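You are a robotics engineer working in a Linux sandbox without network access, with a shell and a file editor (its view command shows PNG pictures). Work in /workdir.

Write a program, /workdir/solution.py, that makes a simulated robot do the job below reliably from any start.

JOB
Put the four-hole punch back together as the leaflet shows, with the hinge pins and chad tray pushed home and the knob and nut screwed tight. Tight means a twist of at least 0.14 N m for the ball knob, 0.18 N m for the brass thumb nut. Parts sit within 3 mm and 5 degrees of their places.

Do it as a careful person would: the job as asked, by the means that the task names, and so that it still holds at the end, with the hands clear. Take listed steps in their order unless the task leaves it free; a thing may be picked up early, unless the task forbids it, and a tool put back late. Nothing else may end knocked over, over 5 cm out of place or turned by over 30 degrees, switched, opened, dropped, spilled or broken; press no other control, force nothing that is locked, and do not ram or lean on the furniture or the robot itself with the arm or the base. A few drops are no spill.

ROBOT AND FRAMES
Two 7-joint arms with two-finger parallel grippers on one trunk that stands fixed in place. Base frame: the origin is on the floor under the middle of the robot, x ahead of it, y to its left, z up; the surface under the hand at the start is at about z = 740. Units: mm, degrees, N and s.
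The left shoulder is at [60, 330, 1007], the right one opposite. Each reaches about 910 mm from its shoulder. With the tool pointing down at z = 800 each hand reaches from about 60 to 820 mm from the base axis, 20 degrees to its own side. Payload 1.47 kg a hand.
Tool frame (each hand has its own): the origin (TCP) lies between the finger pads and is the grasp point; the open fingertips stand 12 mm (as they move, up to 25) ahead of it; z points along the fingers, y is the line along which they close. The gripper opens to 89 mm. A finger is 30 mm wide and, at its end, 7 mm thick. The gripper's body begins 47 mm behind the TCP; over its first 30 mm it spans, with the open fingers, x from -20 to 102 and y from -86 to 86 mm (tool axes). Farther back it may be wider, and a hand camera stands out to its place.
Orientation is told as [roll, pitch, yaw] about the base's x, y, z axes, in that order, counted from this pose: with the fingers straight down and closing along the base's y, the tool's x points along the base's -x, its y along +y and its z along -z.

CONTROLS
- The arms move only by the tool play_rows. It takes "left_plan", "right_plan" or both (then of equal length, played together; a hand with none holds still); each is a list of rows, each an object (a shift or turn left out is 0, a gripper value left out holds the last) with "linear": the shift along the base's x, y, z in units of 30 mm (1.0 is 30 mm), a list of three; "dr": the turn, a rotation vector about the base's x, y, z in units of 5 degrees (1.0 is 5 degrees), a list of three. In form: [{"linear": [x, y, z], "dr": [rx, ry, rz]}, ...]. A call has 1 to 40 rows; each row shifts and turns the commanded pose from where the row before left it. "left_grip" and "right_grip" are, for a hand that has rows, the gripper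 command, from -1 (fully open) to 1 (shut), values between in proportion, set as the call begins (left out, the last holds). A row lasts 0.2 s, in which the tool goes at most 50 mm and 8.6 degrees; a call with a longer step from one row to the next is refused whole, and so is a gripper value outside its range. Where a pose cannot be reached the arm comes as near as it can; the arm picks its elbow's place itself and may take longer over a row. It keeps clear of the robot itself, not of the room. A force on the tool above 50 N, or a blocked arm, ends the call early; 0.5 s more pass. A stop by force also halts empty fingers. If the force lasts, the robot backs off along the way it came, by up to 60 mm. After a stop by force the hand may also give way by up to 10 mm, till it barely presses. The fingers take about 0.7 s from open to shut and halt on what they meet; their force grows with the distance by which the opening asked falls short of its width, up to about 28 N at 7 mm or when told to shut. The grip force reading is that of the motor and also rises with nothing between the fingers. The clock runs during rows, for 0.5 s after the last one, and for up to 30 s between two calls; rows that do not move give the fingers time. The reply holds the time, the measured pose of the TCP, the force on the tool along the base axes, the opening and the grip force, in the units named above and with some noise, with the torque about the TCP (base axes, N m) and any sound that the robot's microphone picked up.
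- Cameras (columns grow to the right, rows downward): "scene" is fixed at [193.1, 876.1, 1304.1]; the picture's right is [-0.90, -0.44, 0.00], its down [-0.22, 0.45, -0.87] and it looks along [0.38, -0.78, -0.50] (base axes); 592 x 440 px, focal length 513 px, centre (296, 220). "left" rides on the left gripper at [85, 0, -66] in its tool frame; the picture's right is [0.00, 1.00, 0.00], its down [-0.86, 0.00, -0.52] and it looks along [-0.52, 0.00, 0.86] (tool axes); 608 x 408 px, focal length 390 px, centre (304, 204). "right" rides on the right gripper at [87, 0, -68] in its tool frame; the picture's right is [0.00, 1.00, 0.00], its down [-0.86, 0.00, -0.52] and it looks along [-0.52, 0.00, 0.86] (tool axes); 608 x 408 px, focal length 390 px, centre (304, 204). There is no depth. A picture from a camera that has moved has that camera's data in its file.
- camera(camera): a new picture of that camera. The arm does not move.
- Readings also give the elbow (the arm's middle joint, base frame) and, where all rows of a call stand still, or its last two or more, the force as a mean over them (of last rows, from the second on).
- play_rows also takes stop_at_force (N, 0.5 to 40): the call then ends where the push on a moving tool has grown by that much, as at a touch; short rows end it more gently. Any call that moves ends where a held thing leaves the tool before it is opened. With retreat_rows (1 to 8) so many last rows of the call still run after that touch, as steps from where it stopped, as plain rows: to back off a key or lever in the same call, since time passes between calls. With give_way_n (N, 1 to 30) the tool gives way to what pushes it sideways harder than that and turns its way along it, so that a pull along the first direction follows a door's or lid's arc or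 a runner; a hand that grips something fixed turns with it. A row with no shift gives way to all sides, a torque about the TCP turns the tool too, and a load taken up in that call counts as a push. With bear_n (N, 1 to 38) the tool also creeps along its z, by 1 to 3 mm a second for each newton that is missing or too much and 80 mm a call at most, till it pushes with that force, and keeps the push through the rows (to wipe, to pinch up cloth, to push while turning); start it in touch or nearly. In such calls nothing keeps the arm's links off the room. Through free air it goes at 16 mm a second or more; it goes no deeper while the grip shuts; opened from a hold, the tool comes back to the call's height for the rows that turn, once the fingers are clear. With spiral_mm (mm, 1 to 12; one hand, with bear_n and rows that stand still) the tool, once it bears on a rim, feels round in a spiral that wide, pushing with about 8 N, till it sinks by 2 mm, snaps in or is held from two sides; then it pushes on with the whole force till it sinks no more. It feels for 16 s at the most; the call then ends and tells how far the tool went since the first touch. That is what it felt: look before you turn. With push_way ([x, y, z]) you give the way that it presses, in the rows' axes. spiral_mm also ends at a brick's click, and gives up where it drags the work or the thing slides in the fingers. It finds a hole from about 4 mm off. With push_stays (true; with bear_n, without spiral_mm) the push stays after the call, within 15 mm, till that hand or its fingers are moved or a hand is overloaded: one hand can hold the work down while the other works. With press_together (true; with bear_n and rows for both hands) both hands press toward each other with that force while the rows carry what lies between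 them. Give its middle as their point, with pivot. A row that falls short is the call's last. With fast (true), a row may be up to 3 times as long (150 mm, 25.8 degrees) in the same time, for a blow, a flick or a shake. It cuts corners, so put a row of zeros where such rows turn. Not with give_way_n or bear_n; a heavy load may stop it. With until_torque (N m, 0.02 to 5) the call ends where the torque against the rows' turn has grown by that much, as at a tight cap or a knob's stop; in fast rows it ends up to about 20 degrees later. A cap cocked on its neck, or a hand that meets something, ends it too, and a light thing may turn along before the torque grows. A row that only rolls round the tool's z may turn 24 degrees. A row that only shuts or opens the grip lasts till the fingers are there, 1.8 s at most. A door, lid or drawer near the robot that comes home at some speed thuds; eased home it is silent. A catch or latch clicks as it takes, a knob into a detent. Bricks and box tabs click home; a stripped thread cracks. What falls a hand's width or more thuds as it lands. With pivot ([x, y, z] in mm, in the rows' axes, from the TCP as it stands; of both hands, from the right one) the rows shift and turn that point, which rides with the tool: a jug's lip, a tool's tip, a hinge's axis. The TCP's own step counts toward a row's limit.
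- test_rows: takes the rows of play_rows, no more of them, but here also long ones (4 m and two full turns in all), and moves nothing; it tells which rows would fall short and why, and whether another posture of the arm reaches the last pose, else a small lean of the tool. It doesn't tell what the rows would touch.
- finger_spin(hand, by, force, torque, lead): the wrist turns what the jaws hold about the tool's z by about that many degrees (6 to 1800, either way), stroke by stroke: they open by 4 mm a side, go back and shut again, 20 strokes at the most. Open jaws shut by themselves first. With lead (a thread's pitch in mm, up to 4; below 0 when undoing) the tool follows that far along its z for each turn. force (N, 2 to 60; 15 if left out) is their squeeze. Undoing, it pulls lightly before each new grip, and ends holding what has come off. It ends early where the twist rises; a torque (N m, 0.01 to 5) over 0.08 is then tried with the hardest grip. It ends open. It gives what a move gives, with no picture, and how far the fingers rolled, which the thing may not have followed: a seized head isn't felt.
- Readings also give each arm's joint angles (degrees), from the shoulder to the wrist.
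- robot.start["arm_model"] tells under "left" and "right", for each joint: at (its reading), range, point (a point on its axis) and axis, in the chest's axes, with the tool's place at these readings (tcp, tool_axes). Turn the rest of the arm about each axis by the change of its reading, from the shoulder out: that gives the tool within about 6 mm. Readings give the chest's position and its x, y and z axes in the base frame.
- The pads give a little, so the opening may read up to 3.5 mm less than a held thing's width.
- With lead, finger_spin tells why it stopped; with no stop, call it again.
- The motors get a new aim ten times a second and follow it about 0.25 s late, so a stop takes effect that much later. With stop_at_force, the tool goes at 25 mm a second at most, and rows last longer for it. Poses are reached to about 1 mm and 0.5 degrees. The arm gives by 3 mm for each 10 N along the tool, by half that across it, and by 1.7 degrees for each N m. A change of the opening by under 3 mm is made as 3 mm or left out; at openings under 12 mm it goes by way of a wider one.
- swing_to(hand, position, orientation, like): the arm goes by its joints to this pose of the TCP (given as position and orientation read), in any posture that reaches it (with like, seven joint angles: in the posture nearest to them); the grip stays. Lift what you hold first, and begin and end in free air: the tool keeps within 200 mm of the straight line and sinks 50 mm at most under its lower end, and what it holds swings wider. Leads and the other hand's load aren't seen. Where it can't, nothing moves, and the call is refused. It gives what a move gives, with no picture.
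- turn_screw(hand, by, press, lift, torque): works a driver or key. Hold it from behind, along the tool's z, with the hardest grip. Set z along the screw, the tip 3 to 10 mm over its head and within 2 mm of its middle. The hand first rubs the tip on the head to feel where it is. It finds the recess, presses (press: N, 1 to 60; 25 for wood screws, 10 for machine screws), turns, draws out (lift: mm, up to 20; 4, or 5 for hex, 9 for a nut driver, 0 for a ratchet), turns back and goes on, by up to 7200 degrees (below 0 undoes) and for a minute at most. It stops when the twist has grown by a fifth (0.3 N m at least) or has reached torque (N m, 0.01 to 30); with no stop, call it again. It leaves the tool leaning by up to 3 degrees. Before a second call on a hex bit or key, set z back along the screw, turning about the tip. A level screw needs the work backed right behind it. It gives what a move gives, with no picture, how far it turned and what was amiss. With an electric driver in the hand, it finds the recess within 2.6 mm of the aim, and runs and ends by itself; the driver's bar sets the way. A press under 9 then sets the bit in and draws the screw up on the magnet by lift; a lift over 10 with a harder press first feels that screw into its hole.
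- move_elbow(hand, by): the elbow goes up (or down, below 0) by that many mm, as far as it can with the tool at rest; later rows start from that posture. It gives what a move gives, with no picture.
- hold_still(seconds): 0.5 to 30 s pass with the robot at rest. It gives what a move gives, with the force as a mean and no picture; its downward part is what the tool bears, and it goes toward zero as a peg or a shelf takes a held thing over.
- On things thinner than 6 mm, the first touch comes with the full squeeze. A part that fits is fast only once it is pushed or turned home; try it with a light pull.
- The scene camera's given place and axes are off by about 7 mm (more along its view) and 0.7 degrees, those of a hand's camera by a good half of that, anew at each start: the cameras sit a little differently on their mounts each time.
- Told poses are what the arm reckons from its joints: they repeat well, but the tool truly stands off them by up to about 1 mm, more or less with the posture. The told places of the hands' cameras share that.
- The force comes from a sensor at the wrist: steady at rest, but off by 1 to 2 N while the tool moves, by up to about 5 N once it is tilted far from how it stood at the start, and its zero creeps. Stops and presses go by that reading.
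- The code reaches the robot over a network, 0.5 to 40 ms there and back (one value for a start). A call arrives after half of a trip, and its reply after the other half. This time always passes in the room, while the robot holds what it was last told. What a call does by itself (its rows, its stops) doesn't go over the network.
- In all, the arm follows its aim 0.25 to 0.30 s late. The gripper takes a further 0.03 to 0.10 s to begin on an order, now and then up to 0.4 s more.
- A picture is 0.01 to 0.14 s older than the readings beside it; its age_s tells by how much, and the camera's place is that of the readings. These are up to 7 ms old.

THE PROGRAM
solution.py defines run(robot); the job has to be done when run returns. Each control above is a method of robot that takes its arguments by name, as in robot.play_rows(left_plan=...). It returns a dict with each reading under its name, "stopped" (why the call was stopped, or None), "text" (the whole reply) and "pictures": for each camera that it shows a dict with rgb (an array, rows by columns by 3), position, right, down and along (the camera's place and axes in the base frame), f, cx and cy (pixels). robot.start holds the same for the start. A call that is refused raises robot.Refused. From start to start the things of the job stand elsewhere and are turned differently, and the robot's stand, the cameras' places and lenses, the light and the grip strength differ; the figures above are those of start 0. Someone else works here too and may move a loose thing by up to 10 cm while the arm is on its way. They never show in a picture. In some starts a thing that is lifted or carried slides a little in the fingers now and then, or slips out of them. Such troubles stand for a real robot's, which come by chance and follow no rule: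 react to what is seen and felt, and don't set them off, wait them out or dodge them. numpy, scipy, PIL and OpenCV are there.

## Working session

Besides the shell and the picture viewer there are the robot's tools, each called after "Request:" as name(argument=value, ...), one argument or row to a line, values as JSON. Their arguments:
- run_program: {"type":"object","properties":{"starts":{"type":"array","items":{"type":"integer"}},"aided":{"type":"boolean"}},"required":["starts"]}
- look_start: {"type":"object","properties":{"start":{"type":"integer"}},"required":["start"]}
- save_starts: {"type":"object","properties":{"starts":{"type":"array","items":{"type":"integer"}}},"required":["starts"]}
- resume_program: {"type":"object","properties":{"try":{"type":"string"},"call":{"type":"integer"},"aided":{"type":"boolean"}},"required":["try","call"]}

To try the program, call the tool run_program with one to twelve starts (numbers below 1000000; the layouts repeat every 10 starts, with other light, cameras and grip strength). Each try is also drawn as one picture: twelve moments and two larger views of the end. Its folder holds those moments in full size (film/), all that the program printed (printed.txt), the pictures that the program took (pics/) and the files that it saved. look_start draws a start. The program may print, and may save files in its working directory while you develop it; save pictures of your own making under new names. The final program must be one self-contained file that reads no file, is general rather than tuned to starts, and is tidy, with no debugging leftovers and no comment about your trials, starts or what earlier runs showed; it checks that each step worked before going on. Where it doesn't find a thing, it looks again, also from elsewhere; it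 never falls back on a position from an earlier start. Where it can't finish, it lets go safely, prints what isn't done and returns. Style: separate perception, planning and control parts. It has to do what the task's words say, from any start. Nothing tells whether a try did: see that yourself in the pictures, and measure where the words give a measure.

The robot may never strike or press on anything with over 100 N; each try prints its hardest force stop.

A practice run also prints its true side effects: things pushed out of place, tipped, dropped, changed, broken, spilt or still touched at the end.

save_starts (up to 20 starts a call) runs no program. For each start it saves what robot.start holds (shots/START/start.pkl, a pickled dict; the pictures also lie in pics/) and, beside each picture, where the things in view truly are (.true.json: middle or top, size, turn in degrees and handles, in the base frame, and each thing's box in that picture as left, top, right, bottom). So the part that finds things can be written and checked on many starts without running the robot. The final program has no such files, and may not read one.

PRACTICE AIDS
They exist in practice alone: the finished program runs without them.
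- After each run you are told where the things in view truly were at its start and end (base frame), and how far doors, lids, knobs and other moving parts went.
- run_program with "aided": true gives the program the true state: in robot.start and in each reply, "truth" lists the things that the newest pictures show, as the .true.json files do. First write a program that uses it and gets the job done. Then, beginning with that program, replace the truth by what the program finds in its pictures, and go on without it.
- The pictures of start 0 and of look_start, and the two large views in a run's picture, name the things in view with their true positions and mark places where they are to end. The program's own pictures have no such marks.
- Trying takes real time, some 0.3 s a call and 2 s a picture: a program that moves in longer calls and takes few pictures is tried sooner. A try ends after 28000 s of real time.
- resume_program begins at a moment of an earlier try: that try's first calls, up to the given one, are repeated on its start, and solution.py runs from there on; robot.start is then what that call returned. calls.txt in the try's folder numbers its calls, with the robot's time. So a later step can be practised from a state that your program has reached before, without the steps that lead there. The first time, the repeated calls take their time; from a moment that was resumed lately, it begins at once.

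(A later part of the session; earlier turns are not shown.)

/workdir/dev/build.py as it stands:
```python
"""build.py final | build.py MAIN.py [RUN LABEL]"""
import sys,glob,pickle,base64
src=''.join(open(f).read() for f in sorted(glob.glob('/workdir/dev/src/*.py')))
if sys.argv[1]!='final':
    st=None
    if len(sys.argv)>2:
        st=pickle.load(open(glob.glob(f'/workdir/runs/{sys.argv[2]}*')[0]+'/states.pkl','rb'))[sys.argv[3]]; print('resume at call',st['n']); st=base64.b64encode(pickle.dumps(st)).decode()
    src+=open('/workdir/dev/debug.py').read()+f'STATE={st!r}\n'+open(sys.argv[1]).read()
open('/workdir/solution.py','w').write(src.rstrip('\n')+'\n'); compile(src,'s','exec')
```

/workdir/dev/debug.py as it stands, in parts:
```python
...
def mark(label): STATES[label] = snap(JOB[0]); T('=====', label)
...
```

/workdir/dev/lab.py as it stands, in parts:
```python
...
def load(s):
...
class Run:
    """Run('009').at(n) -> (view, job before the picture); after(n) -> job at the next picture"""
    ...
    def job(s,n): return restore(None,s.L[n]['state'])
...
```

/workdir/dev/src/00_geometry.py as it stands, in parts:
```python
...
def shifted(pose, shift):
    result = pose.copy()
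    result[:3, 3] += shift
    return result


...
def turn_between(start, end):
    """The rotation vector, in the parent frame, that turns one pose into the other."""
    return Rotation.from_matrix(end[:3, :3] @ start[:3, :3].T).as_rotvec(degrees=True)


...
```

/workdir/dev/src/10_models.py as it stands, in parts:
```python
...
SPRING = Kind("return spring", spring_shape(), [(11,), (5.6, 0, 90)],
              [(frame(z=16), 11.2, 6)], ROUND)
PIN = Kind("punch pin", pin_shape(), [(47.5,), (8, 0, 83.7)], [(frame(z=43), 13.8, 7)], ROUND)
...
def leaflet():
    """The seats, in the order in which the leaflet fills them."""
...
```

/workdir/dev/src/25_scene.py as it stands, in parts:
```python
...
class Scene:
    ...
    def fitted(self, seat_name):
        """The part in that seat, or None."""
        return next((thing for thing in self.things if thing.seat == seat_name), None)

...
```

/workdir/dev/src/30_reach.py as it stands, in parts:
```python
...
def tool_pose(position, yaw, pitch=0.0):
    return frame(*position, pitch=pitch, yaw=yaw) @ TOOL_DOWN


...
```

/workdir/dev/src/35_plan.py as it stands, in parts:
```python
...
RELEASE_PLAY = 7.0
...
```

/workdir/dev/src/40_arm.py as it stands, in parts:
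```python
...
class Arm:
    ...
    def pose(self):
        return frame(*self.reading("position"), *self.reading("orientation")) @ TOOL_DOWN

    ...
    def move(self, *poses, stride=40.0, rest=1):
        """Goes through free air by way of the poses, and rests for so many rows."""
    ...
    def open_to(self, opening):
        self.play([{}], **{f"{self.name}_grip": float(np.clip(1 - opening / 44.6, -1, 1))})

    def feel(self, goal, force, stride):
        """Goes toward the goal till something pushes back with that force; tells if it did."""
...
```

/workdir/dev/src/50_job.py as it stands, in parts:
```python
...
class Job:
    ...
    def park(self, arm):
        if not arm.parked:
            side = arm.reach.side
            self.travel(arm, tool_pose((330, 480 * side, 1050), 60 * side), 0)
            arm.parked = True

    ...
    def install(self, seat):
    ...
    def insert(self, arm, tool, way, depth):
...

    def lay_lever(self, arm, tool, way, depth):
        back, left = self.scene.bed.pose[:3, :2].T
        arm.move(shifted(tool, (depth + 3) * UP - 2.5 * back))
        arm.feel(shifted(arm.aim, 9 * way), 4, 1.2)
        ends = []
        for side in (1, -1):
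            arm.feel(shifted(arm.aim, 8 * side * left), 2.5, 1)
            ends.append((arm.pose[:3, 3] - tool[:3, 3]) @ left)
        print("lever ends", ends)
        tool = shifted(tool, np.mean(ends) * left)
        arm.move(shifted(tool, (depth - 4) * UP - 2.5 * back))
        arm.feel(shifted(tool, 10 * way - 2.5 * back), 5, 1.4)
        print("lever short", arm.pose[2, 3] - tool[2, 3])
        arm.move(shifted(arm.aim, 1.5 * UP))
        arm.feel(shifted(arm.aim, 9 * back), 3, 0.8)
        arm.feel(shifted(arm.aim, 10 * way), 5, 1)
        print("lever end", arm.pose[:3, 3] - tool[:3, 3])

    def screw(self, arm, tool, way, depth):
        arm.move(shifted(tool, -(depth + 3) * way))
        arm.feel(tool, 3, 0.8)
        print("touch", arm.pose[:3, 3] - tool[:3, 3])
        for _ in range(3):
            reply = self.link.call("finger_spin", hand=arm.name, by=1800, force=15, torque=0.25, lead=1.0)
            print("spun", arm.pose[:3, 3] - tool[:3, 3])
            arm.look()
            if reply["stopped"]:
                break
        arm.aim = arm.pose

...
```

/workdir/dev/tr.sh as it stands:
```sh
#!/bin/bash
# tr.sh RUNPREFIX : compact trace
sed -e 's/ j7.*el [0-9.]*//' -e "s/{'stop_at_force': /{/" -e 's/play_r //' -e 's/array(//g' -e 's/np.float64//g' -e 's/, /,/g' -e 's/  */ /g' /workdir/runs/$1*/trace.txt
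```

Request:
resume_program(
  try="015_start61",
  call=105,
  aided=true,
)

```text
start 61: the program ran to its end; ended at 210 s after 25 calls; force stops 0; side effects: none; picture: runs/016_start61/film.png
truly, at the start (base frame, mm): punch bed middle [542.0, -76.0, 795.0], turned -91.0 degrees; punch head middle [431.0, -129.0, 755.0], turned -34.0 degrees; return spring middle [680.0, 228.0, 753.0], turned -112.0 degrees; punch pin middle [462.0, 428.0, 766.0], turned -75.0 degrees; punch head middle [353.0, -167.0, 755.0], turned 165.0 degrees; return spring middle [514.0, 313.0, 753.0], turned -92.0 degrees; punch pin middle [445.0, 1.0, 766.0], turned -131.0 degrees; punch head middle [473.0, -478.0, 755.0], turned 144.0 degrees; return spring middle [743.0, 349.0, 753.0], turned -5.0 degrees; punch pin middle [372.0, 43.0, 766.0], turned 168.0 degrees; punch head middle [564.0, -353.0, 755.0], turned -83.0 degrees; return spring middle [685.0, 294.0, 753.0], turned -140.0 degrees; punch pin middle [527.0, 167.0, 766.0], turned -122.0 degrees; punch lever plate middle [362.0, 228.0, 754.0], turned -89.0 degrees; hinge pin middle [333.0, -29.0, 750.0], turned -19.0 degrees; hinge pin middle [296.0, -99.0, 750.0], turned 12.0 degrees
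truly, at the end (base frame, mm): punch bed middle [542.0, -76.0, 795.0], turned -91.0 degrees; punch head middle [555.0, 44.0, 781.0], turned -91.0 degrees; return spring middle [533.0, -196.0, 800.0], turned -124.0 degrees; punch pin middle [462.0, 428.0, 766.0], turned -75.0 degrees; punch head middle [554.0, -36.0, 781.0], turned -91.0 degrees; return spring middle [514.0, 313.0, 753.0], turned -92.0 degrees; punch pin middle [445.0, 1.0, 766.0], turned -131.0 degrees; punch head middle [550.0, -196.0, 781.0], turned -91.0 degrees; return spring middle [743.0, 349.0, 753.0], turned -5.0 degrees; punch pin middle [372.0, 43.0, 766.0], turned 168.0 degrees; punch head middle [552.0, -116.0, 781.0], turned -91.0 degrees; return spring middle [543.0, 184.0, 748.0], turned -47.0 degrees; punch pin middle [518.0, 159.0, 748.0], turned -69.0 degrees; punch lever plate middle [362.0, 228.0, 754.0], turned -89.0 degrees; hinge pin middle [333.0, -29.0, 750.0], turned -19.0 degrees; hinge pin middle [296.0, -99.0, 750.0], turned 12.0 degrees
return spring [0. 0. 0.] -0.5 [0.3 0.5 0. ] [ 0.43 -0.23]
in
    if not job.scene.fitted(seat.name): job.install(seat)
                                        ~~~~~~~~~~~^^^^^^
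  File "solution.py", line 1528, in g
    x = before and before(self, *a, **k); t = time.process_time(); r = f(self, *a, **k)
                                                                       ~^^^^^^^^^^^^^^^
  File "solution.py", line 1417, in install
    self.go(arm, pose)
    ~~~~~~~^^^^^^^^^^^
  File "solution.py", line 1307, in go
    self.travel(arm, pose, rest)
    ~~~~~~~~~~~^^^^^^^^^^^^^^^^^
  File "solution.py", line 1314, in travel
    arm.move(*poses, rest=rest)
    ~~~~~~~~^^^^^^^^^^^^^^^^^^^
  File "solution.py", line 1264, in move
    raise Trouble(f"the {self.name} arm was stopped: {reply['stopped']}")
<run_path>.Trouble: the left arm was stopped: stopped in row 12 (left hand): the held thing left the tool; the commanded pose is now the measured one
```

```bash
cd /workdir/dev; ./tr.sh 016 | tail -14 | cut -c1-250; python - <<'E'
from lab import *
R=Run('016'); j=R.job(R.ns[-1])
for t in j.scene.things:
    if t.kind in (PIN,SPRING): print(t.kind.name,t.centre,t.seat)
E
```

```text
[118] 189.7 l 2 [533.4,-195.1,831.7] [0.0,0.0,-15.7] F [-0.3,-0.1,-0.5] M [0.0,-0.05,0.0] w 11.6 27.6 
[119] 192.4 l 15 {6} [532.8,-195.6,823.5] [0.0,0.0,-15.7] F [0.0,0.4,0.4] M [-0.01,-0.02,0.01] w 11.6 28.2 {'stopped': 'stopped in row 11 (left hand): touch'}
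[120] 193.3 l 1 {'left_grip': 0.56} [532.8,-195.6,823.3] [0.0,0.0,-15.7] F [-0.2,0.1,-0.5] M [0.0,-0.03,0.0] w 19.6 0.1 
[121] 194.9 l 5 [532.8,-194.9,864.0] [0.0,0.0,-15.7] F [-0.3,0.2,-0.6] M [-0.02,-0.04,0.0] w 19.6 0.0 
[122] ===== return spring 2
[122] transfer return spring [684.4 294.35 753.27] 0.2s ('left',(1.2),[ 0. , 0. ,11.67]),[ 0. , 0. ,-15.94]),[ 0. , 0. ,34.86]))
[123] 196.0 l 1 {'left_grip': 0.39} [532.8,-194.9,863.8] [0.0,0.0,-15.7] F [-0.2,0.0,-0.5] M [0.0,-0.02,0.0] w 26.8 0.0 
[124] 201.6 l 24 [733.4,303.2,833.2] [0.0,0.2,11.6] F [-0.3,0.2,-0.2] M [-0.04,-0.04,0.0] w 26.8 0.1 
[125] settle return spring [ 0.65 -1.03 0. 0. 0. 1.09] 0.69
[126] 202.8 l 3 [684.7,292.6,802.2] [0.0,0.1,12.7] F [-0.5,-0.1,-0.6] M [0.02,-0.06,0.0] w 26.8 0.1 
[127] 204.8 l 7 {5} [685.8,293.0,777.0] [0.0,0.2,12.7] F [-0.4,0.1,-0.2] M [-0.01,-0.06,-0.01] w 26.8 0.0 
[128] 205.7 l 1 {'left_grip': 1.0} [685.9,293.0,777.3] [0.0,0.1,12.7] F [-0.4,-0.1,0.2] M [0.0,-0.07,0.0] w 11.6 27.9 
[129] 206.8 l 3 [685.0,292.5,806.6] [0.0,0.2,12.7] F [-0.3,-0.1,-0.5] M [0.02,-0.04,0.01] w 11.6 27.5 
[130] 209.9 l 24 [519.0,98.6,862.3] [0.1,0.2,-0.3] F [0.0,0.3,-0.6] M [-0.03,-0.02,0.01] w 0.0 22.5 {'stopped': 'stopped in row 12 (left hand): the held thing left the tool; the commanded pose is now the measured one','heard': 'thud'}
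punch pin [526.36 167.2  766.17] None
punch pin [371.73  42.69 766.17] None
punch pin [461.26 428.44 766.17] None
punch pin [444.9    0.23 766.17] None
return spring [741.59 348.71 753.27] None
return spring [513.67 312.8  753.27] None
return spring [684.4  294.35 753.27] None
return spring [ 533.45 -195.72  800.02] return spring 1
```

```bash
cd /workdir/dev; cat > m2.py <<'E'
def main(job):
    for t,s in zip([t for t in job.scene.things if t.seat is not None],leaflet()): t.seat=s.name
    for seat in leaflet():
        if not job.scene.fitted(seat.name): job.install(seat)
    mark('end')
E
python build.py m2.py 009 'lever plate'
```

```text
resume at call 222
```

Request:
resume_program(
  try="009_start61",
  call=222,
  aided=true,
)

```text
start 61: the program ran to its end; ended at 458 s after 65 calls; force stops 0; side effects: big punch hinge0 is still touched; picture: runs/017_start61/film.png
truly, at the start (base frame, mm): punch bed middle [542.0, -76.0, 795.0], turned -91.0 degrees; punch head middle [431.0, -129.0, 755.0], turned -34.0 degrees; return spring middle [680.0, 228.0, 753.0], turned -112.0 degrees; punch pin middle [462.0, 428.0, 766.0], turned -75.0 degrees; punch head middle [353.0, -167.0, 755.0], turned 165.0 degrees; return spring middle [514.0, 313.0, 753.0], turned -92.0 degrees; punch pin middle [445.0, 1.0, 766.0], turned -131.0 degrees; punch head middle [473.0, -478.0, 755.0], turned 144.0 degrees; return spring middle [743.0, 349.0, 753.0], turned -5.0 degrees; punch pin middle [372.0, 43.0, 766.0], turned 168.0 degrees; punch head middle [564.0, -353.0, 755.0], turned -83.0 degrees; return spring middle [685.0, 294.0, 753.0], turned -140.0 degrees; punch pin middle [527.0, 167.0, 766.0], turned -122.0 degrees; punch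 lever plate middle [362.0, 228.0, 754.0], turned -89.0 degrees; hinge pin middle [333.0, -29.0, 750.0], turned -19.0 degrees; hinge pin middle [296.0, -99.0, 750.0], turned 12.0 degrees
truly, at the end (base frame, mm): punch bed middle [542.0, -76.0, 795.0], turned -91.0 degrees; punch head middle [555.0, 44.0, 781.0], turned -89.0 degrees; return spring middle [541.0, -185.0, 800.0], turned 15.0 degrees; punch pin middle [538.0, 43.0, 797.0], turned -124.0 degrees; punch head middle [553.0, -36.0, 781.0], turned -90.0 degrees; return spring middle [537.0, -36.0, 800.0], turned -124.0 degrees; punch pin middle [429.0, -157.0, 748.0], turned -107.0 degrees; punch head middle [550.0, -195.0, 781.0], turned -94.0 degrees; return spring middle [538.0, 44.0, 800.0], turned -7.0 degrees; punch head middle [551.0, -116.0, 781.0], turned -91.0 degrees; punch pin middle [536.0, -36.0, 797.0], turned -142.0 degrees; punch lever plate middle [518.0, -76.0, 832.0], turned -91.0 degrees; hinge pin middle [581.0, 85.0, 836.0], turned -1.0 degrees; paper stop middle [380.0, -54.0, 749.0], turned -166.0 degrees; chad tray middle [300.0, -353.0, 753.0], turned 86.0 degrees; ball knob middle [288.0, -168.0, 762.0], turned -44.0 degrees
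lever ends [np.float64(1.5171017839753655), np.float64(0.42808931710911713)]
lever short 0.8254696743632621
lever end [-0.66 -0.6   0.83]
hinge pin [0. 0. 0.] 21.4 [-0.01  0.    0.4 ] [21.36  0.43]
hinge pin [ 0.  -0.   1.2] -0.8 [ 0.22 -0.   -0.2 ] [-0.84  0.56]
hinge pin [0. 0. 0.] 12.6 [-0.03  0.   -0.1 ] [12.62 -0.03]
hinge pin [-0.   0.   1.2] 12.6 [-0.31  0.01 -0.4 ] [12.63  0.27]
hinge pin [ 0.  -0.  -1.2] 12.9 [-0.12  0.    0.7 ] [12.92 -0.04]
hinge pin [ 1.2  -0.02  0.  ] 12.6 [-1.01  0.02  0.  ] [12.63  0.37]
hinge pin [ 0.4  -0.01  0.  ] 12.9 [-0.41  0.01 -0.1 ] [12.93  0.36]
hinge pin [-1.2   0.02 -0.  ] 12.8 [ 0.49 -0.01 -0.1 ] [12.82 -0.23]
Traceback (most recent call last):
  File "solution.py", line 1542, in run
    main(JOB[0])
    ~~~~^^^^^^^^
  File "solution.py", line 1550, in main
    if not job.scene.fitted(seat.name): job.install(seat)
                                        ~~~~~~~~~~~^^^^^^
  File "solution.py", line 1528, in g
    x = before and before(self, *a, **k); t = time.process_time(); r = f(self, *a, **k)
                                                                       ~^^^^^^^^^^^^^^^
  File "solution.py", line 1423, in install
    {LEVER: self.lay_lever, KNOB: self.screw, NUT: self.screw}.get(seat.kind, self.insert)(
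    ~~~~~~~~~~~~~~~~~~~~~~~~~~~~~~~~~~~~~~~~~~~~~~~~~~~~~~~~~~~~~~~~~~~~~~~~~~~~~~~~~~~~~~^
  File "solution.py", line 1445, in insert
    raise Trouble("it does not go in")
<run_path>.Trouble: it does not go in
```

```bash
cd /workdir/dev; ./tr.sh 017 | sed -n '4p;12,24p;33,40p;50,56p' | cut -c1-150
```

```text
[224] 358.9 l 17 [362.4,261.6,893.9] [0.2,0.0,91.4] F [-0.3,0.1,-0.2] M [-0.01,-0.03,0.0] w 27.6 0.1 
[233] sight bed [-0.15 -0. -0.66 0. 0. -0.02] held [ 0.23 0.18 -1.53] [ 0.22 0.3 -0.09]
[234] 371.1 l 2 [543.7,-75.6,879.2] [0.2,-0.3,89.0] F [-0.5,0.3,-4.1] M [-0.03,-0.06,0.0] w 12.0 28.4 
[235] 372.9 l 8 {4} [544.0,-75.3,876.1] [0.0,-0.2,89.0] F [-0.8,0.2,-4.1] M [-0.02,-0.11,0.0] w 12.0 27.4 {'stopped': 'stopped in row 6 (left hand): t
[236] 374.3 l 8 {2.5} [543.2,-74.0,875.7] [0.0,-0.1,89.0] F [-0.7,-0.8,-4.2] M [-0.03,-0.07,-0.02] w 12.0 27.6 {'stopped': 'stopped in row 4 (left han
[237] 375.8 l 8 {2.5} [543.8,-75.1,874.9] [0.1,-0.2,89.0] F [-0.9,0.1,-4.1] M [-0.01,-0.11,0.0] w 12.0 27.8 {'stopped': 'stopped in row 5 (left hand):
[238] 376.8 l 2 [543.9,-75.5,873.0] [0.0,-0.2,89.0] F [-0.6,0.5,-4.3] M [-0.05,-0.07,0.0] w 12.0 27.4 
[239] 380.9 l 23 {5} [544.2,-75.2,852.5] [-0.1,-0.1,89.1] F [-0.5,-0.1,-2.8] M [-0.08,-0.16,0.03] w 12.0 27.5 {'stopped': 'stopped in row 18 (left han
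[240] 381.8 l 2 [543.9,-75.1,854.0] [0.1,-0.2,89.0] F [-0.7,0.1,-4.2] M [0.0,-0.09,0.01] w 12.0 28.1 
[241] 383.4 l 12 {3} [545.6,-75.3,854.0] [0.1,-0.1,88.8] F [-1.3,0.6,-3.6] M [-0.04,-0.02,-0.12] w 12.0 27.8 {'stopped': 'stopped in row 5 (left hand)
[242] 385.1 l 10 {5} [545.4,-75.2,852.5] [0.0,-0.1,88.9] F [-1.1,0.2,-3.0] M [-0.16,-0.09,-0.08] w 12.0 28.3 {'stopped': 'stopped in row 6 (left hand)
[243] 386.1 l 1 {'left_grip': 0.55} [545.8,-75.0,852.2] [0.2,-0.3,88.8] F [-0.8,0.0,0.0] M [-0.01,-0.12,0.01] w 19.6 0.1 
[244] 387.6 l 5 [545.7,-74.7,892.3] [0.1,-0.3,88.8] F [-0.5,0.3,-0.6] M [-0.04,-0.08,0.01] w 19.6 0.0 
[245] ===== right hinge pin
[253] 405.4 r 3 [301.6,-124.0,799.8] [0.0,-0.3,102.4] F [-0.3,0.0,-0.1] M [0.01,-0.04,0.0] w 15.6 27.7 
[254] 408.3 r 11 [575.9,-190.3,895.1] [-0.3,0.0,89.1] F [0.1,0.0,-0.1] M [0.02,0.01,0.0] w 15.6 27.8 
[256] 410.6 r 8 [574.1,-284.0,854.6] [0.0,0.2,89.2] F [-0.4,0.0,-0.3] M [0.01,-0.05,0.0] w 15.6 27.9 
[257] sight bed [ 0.67 0.15 -0.38 0. 0. -0.11] held [ 0. 0.08 -0.04] [0.02 0.02 0.03]
[258] 411.6 r 2 [574.4,-277.0,854.9] [-0.1,0.2,89.2] F [-0.2,0.1,-0.1] M [0.0,-0.03,-0.01] w 15.6 27.4 
[259] 413.8 r 28 {6} [574.3,-271.5,855.9] [0.0,0.2,89.2] F [-0.2,0.4,0.3] M [0.01,-0.02,0.0] w 15.6 28.0 {'stopped': 'stopped in row 8 (right hand): t
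[260] 414.7 r 2 [573.9,-274.6,855.5] [0.0,0.2,89.2] F [-0.2,0.4,-0.2] M [-0.05,-0.02,-0.01] w 15.6 28.1 
[261] 419.8 r 26 {6} [574.6,-249.3,856.2] [0.0,0.5,88.9] F [0.0,-0.9,-0.3] M [0.03,-0.02,-0.01] w 15.6 28.0 {'stopped': 'stopped in row 23 (right hand
[270] 433.4 r 1 {'right_grip': 1.0} [341.9,-4.9,770.3] [-0.1,0.0,-109.0] F [-0.1,0.1,0.0] M [0.01,-0.02,0.0] w 15.6 28.0 
[271] 434.6 r 3 [341.4,-4.6,800.6] [-0.1,0.0,-109.0] F [0.0,0.0,-0.4] M [0.01,0.01,0.0] w 15.6 28.0 
[272] 437.8 r 11 [581.6,35.9,894.9] [0.3,0.0,-90.9] F [-0.4,-0.2,0.1] M [0.04,-0.05,0.0] w 15.6 27.8 
[274] 440.1 r 8 [582.8,129.9,854.9] [0.1,0.1,-91.0] F [-0.2,0.0,0.0] M [0.03,-0.02,0.0] w 15.6 27.8 
[275] sight bed [0.07 0.03 0.34 0. 0. 0.16] held [-0.02 -0.06 0.52] [0. 0.07 0.01]
[276] 441.1 r 2 [582.6,124.5,855.6] [0.1,0.1,-91.0] F [-0.1,0.0,-0.3] M [0.03,-0.02,-0.01] w 15.6 28.1 
[277] 444.5 r 28 {6} [581.8,110.2,856.6] [0.1,0.2,-91.0] F [-0.1,2.0,-0.4] M [0.02,0.02,-0.01] w 15.6 27.8 {'stopped': 'stopped in row 14 (right hand)
```

```bash
cd /workdir/dev; python - <<'E'
p='src/50_job.py'; s=open(p).read()
a=s.index('    def lay_lever'); b=s.index('    def screw')
s=s[:a]+'''    def lay_lever(self, arm, tool, way, depth):
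        """Lowers the lever a little ahead of its stops, and slides it back to them."""
        back = self.scene.bed.pose[:3, 0]
        self.insert(arm, shifted(tool, -2 * back), way, depth)
        home = shifted(arm.aim, 2 * back)
        arm.open_to(arm.opening + RELEASE_PLAY + 1)
        arm.feel(shifted(home, 20 * back), 8, 1.5)
        print("lever end", arm.pose[:3, 3] - tool[:3, 3], arm.opening)
        arm.move(home)

'''+s[b:]
open(p,'w').write(s)
E
python build.py m2.py 009 'lever plate'
```

```text
resume at call 222
```

Request:
resume_program(
  try="009_start61",
  call=222,
  aided=true,
)

```text
start 61: the program ran to its end; ended at 766 s after 122 calls; force stops 0; side effects: big punch drawer is still touched; picture: runs/018_start61/film.png
truly, at the start (base frame, mm): punch bed middle [542.0, -76.0, 795.0], turned -91.0 degrees; punch head middle [431.0, -129.0, 755.0], turned -34.0 degrees; return spring middle [680.0, 228.0, 753.0], turned -112.0 degrees; punch pin middle [462.0, 428.0, 766.0], turned -75.0 degrees; punch head middle [353.0, -167.0, 755.0], turned 165.0 degrees; return spring middle [514.0, 313.0, 753.0], turned -92.0 degrees; punch pin middle [445.0, 1.0, 766.0], turned -131.0 degrees; punch head middle [473.0, -478.0, 755.0], turned 144.0 degrees; return spring middle [743.0, 349.0, 753.0], turned -5.0 degrees; punch pin middle [372.0, 43.0, 766.0], turned 168.0 degrees; punch head middle [564.0, -353.0, 755.0], turned -83.0 degrees; return spring middle [685.0, 294.0, 753.0], turned -140.0 degrees; punch pin middle [527.0, 167.0, 766.0], turned -122.0 degrees; punch lever plate middle [362.0, 228.0, 754.0], turned -89.0 degrees; hinge pin middle [333.0, -29.0, 750.0], turned -19.0 degrees; hinge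 pin middle [296.0, -99.0, 750.0], turned 12.0 degrees
truly, at the end (base frame, mm): punch bed middle [547.0, -74.0, 795.0], turned -93.0 degrees; punch head middle [564.0, 45.0, 781.0], turned -92.0 degrees; punch pin middle [546.0, 45.0, 797.0], turned -126.0 degrees; punch head middle [559.0, -35.0, 781.0], turned -92.0 degrees; return spring middle [543.0, -34.0, 800.0], turned -125.0 degrees; punch pin middle [429.0, -157.0, 748.0], turned -107.0 degrees; punch head middle [551.0, -193.0, 781.0], turned -96.0 degrees; return spring middle [546.0, 46.0, 800.0], turned -10.0 degrees; punch head middle [555.0, -114.0, 781.0], turned -93.0 degrees; punch pin middle [543.0, -35.0, 797.0], turned -143.0 degrees; punch lever plate middle [525.0, -73.0, 832.0], turned -93.0 degrees; hinge pin middle [591.0, 75.0, 835.0], turned 0.0 degrees; paper stop middle [524.0, 88.0, 775.0], turned 87.0 degrees; chad tray middle [430.0, -80.0, 823.0], turned -92.0 degrees; ball knob middle [475.0, -71.0, 845.0], turned -15.0 degrees; brass thumb nut middle [524.0, 88.0, 795.0], turned 96.0 degrees
lever plate [0. 0. 0.] -0.8 [-0.1  0.2  0. ] [-0.46 -0.35]
lever end [ 3.26 -0.21 -0.89] 20.0
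hinge pin [0. 0. 0.] 22.3 [ 0.4  -0.01 -0.1 ] [22.31  0.25]
hinge pin [ 0.  -0.   1.2] 0.4 [-0.37  0.01 -0.4 ] [0.41 0.48]
hinge pin [0. 0. 0.] -0.3 [-0.42  0.01 -0.2 ] [-0.35  0.28]
touch [-0.2  -0.39  5.16]
spun [-0.2   1.21  6.96]
spun [-0.2   0.41  6.96]
spun [-0.3   0.21  5.56]
paper stop [0. 0. 0.] 0.2 [ 0.  -0.1  0. ] [-0.12 -0.12]
touch [0.43 0.24 6.26]
spun [-10.67 -13.56  29.36]
.fitted(seat.name): job.install(seat)
                                        ~~~~~~~~~~~^^^^^^
  File "solution.py", line 1520, in g
    x = before and before(self, *a, **k); t = time.process_time(); r = f(self, *a, **k)
                                                                       ~^^^^^^^^^^^^^^^
  File "solution.py", line 1417, in install
    self.go(arm, pose)
    ~~~~~~~^^^^^^^^^^^
  File "solution.py", line 1307, in go
    self.travel(arm, pose, rest)
    ~~~~~~~~~~~^^^^^^^^^^^^^^^^^
  File "solution.py", line 1314, in travel
    arm.move(*poses, rest=rest)
    ~~~~~~~~^^^^^^^^^^^^^^^^^^^
  File "solution.py", line 1264, in move
    raise Trouble(f"the {self.name} arm was stopped: {reply['stopped']}")
<run_path>.Trouble: the right arm was stopped: stopped in row 16 (right hand): the arm was blocked (forearm on the robot's body); the commanded pose is now the measured one
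```

```bash
cd /workdir/dev; ./tr.sh 018 | sed -n '/===== ball/,$p' | grep -vE "grip': (0.|1.0)" | cut -c1-620 | sed -n '2p;9,18p;30,60p'; grep -E "finger" ../runs/018*/trace.txt | grep -o "j7.*el [0-9.]*"; tail -3 ../runs/018*/trace.txt | grep -o "j7.*el [0-9.]*"
```

```text
[276] transfer ball knob [ 288.27 -168.47 762.56] 0.1s ('left',(0.5),[ 0. , 0. ,-45.11]),[ 0. , 0. ,-16.11]),[ 0. , 0. ,40.48]))
[284] 458.9 l 3 [286.8,-168.6,813.7] [0.1,0.1,-44.4] F [-0.6,0.3,-0.3] M [-0.05,-0.08,-0.01] w 35.6 27.9 
[285] 462.2 l 13 [523.1,-90.7,891.4] [-0.1,-0.2,-15.9] F [-0.7,0.2,-0.1] M [-0.03,-0.09,0.0] w 35.6 27.7 
[287] 464.0 l 6 [469.1,-74.3,891.1] [-0.1,-0.2,-15.9] F [-0.5,0.0,-0.4] M [0.01,-0.06,0.0] w 35.6 28.2 
[288] sight bed [-0.42 0.45 1.55 0. 0. 0.06] held [-0.05 -0.03 -0.43] [-0.01 -0.05 0. ]
[289] 465.1 l 2 [468.6,-74.9,886.1] [-0.1,-0.2,-15.9] F [-0.6,0.3,-0.5] M [-0.04,-0.09,0.01] w 35.6 28.0 
[290] 469.6 l 25 {3} [467.9,-74.7,871.3] [-0.1,-0.2,-15.9] F [-0.7,0.1,-0.2] M [-0.04,-0.12,0.01] w 35.6 27.9 {'stopped': 'stopped in row 20 (left hand): touch'}
[291] 533.0 finger l 0 {'hand': 'left','by': 1800,'force': 15,'torque': 0.25,'lead': 1.0} [467.9,-73.1,873.1] [0.4,-0.2,-56.4] F [-0.4,0.6,0.2] M [-0.09,-0.05,-0.01] w 52.8 0.3 {'fingers rolled': 940.0,'strokes': 6}
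[293] 595.5 finger l 0 {'hand': 'left','by': 1800,'force': 15,'torque': 0.25,'lead': 1.0} [467.9,-73.9,873.1] [1.0,-0.3,-56.6] F [-0.6,0.6,-0.2] M [-0.08,-0.09,0.0] w 52.4 0.0 {'fingers rolled': 900.0,'strokes': 6}
[295] 631.2 finger l 0 {'hand': 'left','by': 1800,'force': 15,'torque': 0.25,'lead': 1.0} [467.8,-74.1,871.7] [-0.8,-1.5,36.0] F [-0.6,0.5,-0.1] M [-0.07,-0.09,0.01] w 53.6 0.0 {'stopped': 'the twist at the wrist rose to the torque asked for','fingers rolled': 315.0,'strokes': 4}
[297] 632.2 l 1 {'left_grip': -0.38} [467.8,-74.1,871.6] [-0.8,-1.5,36.0] F [-0.6,0.4,0.0] M [-0.05,-0.09,0.0] w 61.6 0.1 
[311] 653.9 l 2 [508.3,85.2,830.9] [0.1,0.0,-1.0] F [-0.9,0.8,0.1] M [-0.13,-0.12,0.0] w 24.0 28.0 
[312] 659.5 l 31 {6} [508.7,85.3,800.4] [0.1,0.0,-1.0] F [-0.9,0.7,0.5] M [-0.06,-0.1,0.0] w 24.0 27.9 {'stopped': 'stopped in row 26 (left hand): touch'}
[314] 662.0 l 5 [508.3,85.4,840.4] [0.1,0.0,-1.0] F [-0.7,0.3,0.0] M [-0.05,-0.09,-0.01] w 32.0 0.0 
[315] ===== thumb nut
[315] transfer thumb nut [265.21 31.92 749.72] 0.3s ('left',(2.2),[ 0. , 0. ,-42.5]),[ 0. , 0. ,-15.99]),[ 0. , 0. ,28.35]))
[317] 666.3 l 12 [301.4,-1.7,825.0] [-0.2,0.0,-42.8] F [-1.1,0.5,0.2] M [-0.07,-0.15,0.01] w 40.0 0.1 
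[318] settle thumb nut [-0.13 -0.05 0. 0. 0. -8.26] 0.65
[319] 668.2 l 2 [264.9,31.9,795.6] [-0.1,-0.1,-51.0] F [-0.7,0.6,0.0] M [-0.08,-0.08,0.01] w 40.0 0.0 
[320] 670.1 l 7 {5} [264.6,32.1,770.6] [-0.1,0.1,-51.0] F [-0.8,0.6,0.3] M [-0.09,-0.11,-0.01] w 40.0 0.0 
[322] 672.4 l 3 [265.0,32.6,800.9] [-0.1,0.1,-51.0] F [-0.9,0.4,-0.2] M [-0.05,-0.14,0.0] w 24.8 28.1 
[323] 675.1 l 10 [554.1,73.0,897.0] [-0.1,-0.2,-15.9] F [-1.0,0.3,-0.5] M [-0.03,-0.14,0.0] w 24.8 28.2 
[325] 677.0 l 6 [513.3,85.3,832.0] [-0.1,-0.2,-15.9] F [-0.9,0.7,-0.3] M [-0.1,-0.12,0.01] w 24.4 27.2 
[326] sight bed [-0.3 -0.35 0.99 0. 0. -0.02] held [-0.04 -0.12 -1.24] [-0. 0.01 0. ]
[327] 678.0 l 2 [513.2,85.4,826.8] [0.2,0.2,-15.9] F [-0.9,0.7,-0.2] M [-0.1,-0.11,0.0] w 24.4 28.4 
[328] 681.5 l 22 {3} [513.6,85.4,816.7] [0.2,0.1,-15.9] F [-1.0,0.6,0.4] M [-0.08,-0.13,-0.02] w 24.4 27.8 {'stopped': 'stopped in row 15 (left hand): touch'}
[329] 737.5 finger l 0 {'hand': 'left','by': 1800,'force': 15,'torque': 0.25,'lead': 1.0} [502.5,71.6,839.8] [2.6,-0.9,-78.3] F [-0.8,0.1,0.2] M [0.0,-0.13,-0.01] w 0.0 22.7 {'stopped': 'the grip shut on nothing','fingers rolled': 65.0,'strokes': 2}
[332] 740.0 l 5 [502.7,72.4,879.4] [2.6,-0.9,-78.3] F [-0.7,0.4,-0.2] M [-0.05,-0.11,0.0] w 8.0 0.0 
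[333] ===== chad tray
[333] transfer chad tray [ 300.19 -353.5 752.77] 0.6s ('right',(23.1),[ 0. ,50. ,-4.21]),[ 0., 50.,179.]),[-5.67,-0. ,41.64]))
[335] 748.1 l 28 [328.9,480.5,1050.7] [-0.4,0.3,59.8] F [-0.8,0.3,0.2] M [-0.04,-0.12,-0.01] w 8.0 0.0 
[336] 751.0 r 12 [481.9,-366.8,891.9] [0.3,50.0,-4.2] F [-0.3,0.8,-0.5] M [-0.06,0.01,0.08] w 27.6 0.0 
[337] settle chad tray [ 0.14 -0.21 0. 0. 0. 0.07] 0.68
[338] 752.7 r 5 [347.4,-357.2,796.9] [0.0,49.9,-4.2] F [0.4,-0.1,-0.6] M [0.0,0.08,0.02] w 27.6 0.0 
[339] 754.7 r 7 {5} [347.5,-356.4,772.7] [-0.2,49.9,-4.2] F [0.4,0.8,-0.2] M [-0.05,0.04,0.08] w 27.6 0.0 
[341] 756.8 r 3 [347.4,-356.3,803.1] [-0.2,49.8,-4.2] F [0.1,0.8,-1.0] M [-0.06,0.0,0.09] w 12.0 27.9 
[342] 761.2 r 31 [346.1,-178.8,900.0] [0.0,50.0,-115.8] F [-0.4,-0.3,-0.6] M [0.01,-0.02,-0.03] w 12.0 28.1 {'right hand out of reach,approached as far as the arm can': "row 18 (row 18: the arm would meet the robot's body; short by 6.0 mm and 4.0 degrees)"}
[344] 765.7 r 17 [389.2,-77.7,814.9] [-2.2,51.9,176.0] F [-0.1,-0.4,-0.5] M [0.06,0.07,0.04] w 12.0 28.0 {'stopped': "stopped in row 16 (right hand): the arm was blocked (forearm on the robot's body); the commanded pose is now the measured one",'stops so far': 1}
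j7 -173.5 el 1231.2
j7 -172.4 el 1229.0
j7 -86.3 el 1244.0
j7 134.7 el 1274.1
j7 -172.2 el 1250.0
j7 -117.7 el 1241.9
j7 -47.4 el 1151.0
```

```bash
cd /workdir/dev; ls ../runs/018_start61/film | tail -5; python - <<'E'
import pickle,numpy as np
for s in range(60,70):
    T,o=pickle.load(open(f'scene{s}.pkl','rb')); p=T[0][1]; print(s,p[:3,3].round(),round(np.degrees(np.arctan2(p[1,0],p[0,0]))),end=' | ')
E
python mont.py -s .55 -c 2 $(ls ../runs/018_start61/film/* | tail -2)
```

```text
07_596s.png
08_631s.png
09_666s.png
10_737s.png
11_766s.png
60 [613.  12. 730.] -1 | 61 [536. -76. 742.] -1 | 62 [524. 159. 736.] 7 | 63 [549.  28. 736.] -1 | 64 [610.  48. 744.] -1 | 65 [514. 135. 733.] -1 | 66 [543. 172. 729.] 4 | 67 [ 545. -154.  747.] -1 | 68 [597.  36. 748.] 3 | 69 [584. -95. 732.] -5 | 
```

View /workdir/pics/m.png

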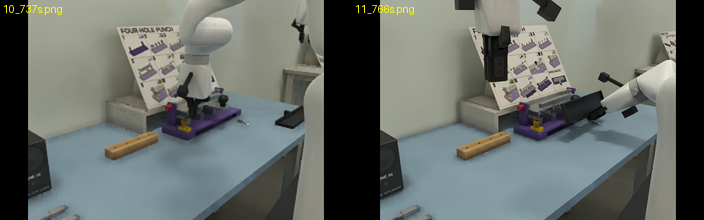

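```bash
cd /workdir/dev; cat > m4.py <<'E'
import re
def main(job):
    job.park(job.arms[1]); arm=job.arms[0]
    arm.move(tool_pose((500,-150,950),-20,0))
    for z in (765,850):
      for pitch in (0,-20,-30,-45,-60):
        out=[]
        for y in (-330,-160,-80,0,80,160):
            p0=tool_pose((550,y,z),0,pitch)
            rows=[{'linear':((p0[:3,3]-arm.aim[:3,3])/30).tolist(),'dr':(turn_between(arm.aim,p0)/5).tolist()}]+[{'linear':[-10/30,0,0]}]*39
            t=job.link.robot.test_rows(right_plan=rows)['text']; T(z,pitch,y,t)
            m=re.search(r'rows? (\d+)',t)
            out.append('%d:%s%s'%(y,m and 560-10*int(m.group(1)),'b' if 'body' in t else ''))
        print(z,pitch,*out)
E
python build.py m4.py
```

```text
(no output)
```

Request:
run_program(
  starts=[61],
  aided=true,
)

```text
start 61: the program ran to its end; ended at 5 s after 62 calls; force stops 0; side effects: none; picture: runs/019_start61/film.png
truly, at the start (base frame, mm): punch bed middle [542.0, -76.0, 795.0], turned -91.0 degrees; punch head middle [431.0, -129.0, 755.0], turned -34.0 degrees; return spring middle [680.0, 228.0, 753.0], turned -112.0 degrees; punch pin middle [462.0, 428.0, 766.0], turned -75.0 degrees; punch head middle [353.0, -167.0, 755.0], turned 165.0 degrees; return spring middle [514.0, 313.0, 753.0], turned -92.0 degrees; punch pin middle [445.0, 1.0, 766.0], turned -131.0 degrees; punch head middle [473.0, -478.0, 755.0], turned 144.0 degrees; return spring middle [743.0, 349.0, 753.0], turned -5.0 degrees; punch pin middle [372.0, 43.0, 766.0], turned 168.0 degrees; punch head middle [564.0, -353.0, 755.0], turned -83.0 degrees; return spring middle [685.0, 294.0, 753.0], turned -140.0 degrees; punch pin middle [527.0, 167.0, 766.0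], turned -122.0 degrees; punch lever plate middle [362.0, 228.0, 754.0], turned -89.0 degrees; hinge pin middle [333.0, -29.0, 750.0], turned -19.0 degrees; hinge pin middle [296.0, -99.0, 750.0], turned 12.0 degrees
truly, at the end (base frame, mm): punch bed middle [542.0, -76.0, 795.0], turned -91.0 degrees; punch head middle [431.0, -129.0, 755.0], turned -34.0 degrees; return spring middle [680.0, 228.0, 753.0], turned -112.0 degrees; punch pin middle [462.0, 428.0, 766.0], turned -75.0 degrees; punch head middle [353.0, -167.0, 755.0], turned 165.0 degrees; return spring middle [514.0, 313.0, 753.0], turned -92.0 degrees; punch pin middle [445.0, 1.0, 766.0], turned -131.0 degrees; punch head middle [473.0, -478.0, 755.0], turned 144.0 degrees; return spring middle [743.0, 349.0, 753.0], turned -5.0 degrees; punch pin middle [372.0, 43.0, 766.0], turned 168.0 degrees; punch head middle [564.0, -353.0, 755.0], turned -83.0 degrees; return spring middle [685.0, 294.0, 753.0], turned -140.0 degrees; punch pin middle [527.0, 167.0, 766.0], turned -122.0 degrees; punch lever plate middle [362.0, 228.0, 754.0], turned -89.0 degrees; hinge pin middle [333.0, -29.0, 750.0], turned -19.0 degrees; hinge pin middle [296.0, -99.0, 750.0], turned 12.0 degrees
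765 0 -330:310b -160:None -80:None 0:None 80:None 160:None
765 -20 -330:260b -160:190b -80:None 0:None 80:None 160:None
765 -30 -330:290 -160:190b -80:None 0:None 80:None 160:170
765 -45 -330:360b -160:270b -80:270b 0:270b 80:270b 160:270b
765 -60 -330:380b -160:290b -80:290b 0:290b 80:290b 160:290b
850 0 -330:250b -160:None -80:None 0:None 80:None 160:None
850 -20 -330:300 -160:None -80:None 0:None 80:None 160:None
850 -30 -330:350b -160:None -80:None 0:None 80:None 160:None
850 -45 -330:340b -160:270b -80:None 0:None 80:None 160:210
850 -60 -330:400b -160:270 -80:None 0:170b 80:None 160:None
```

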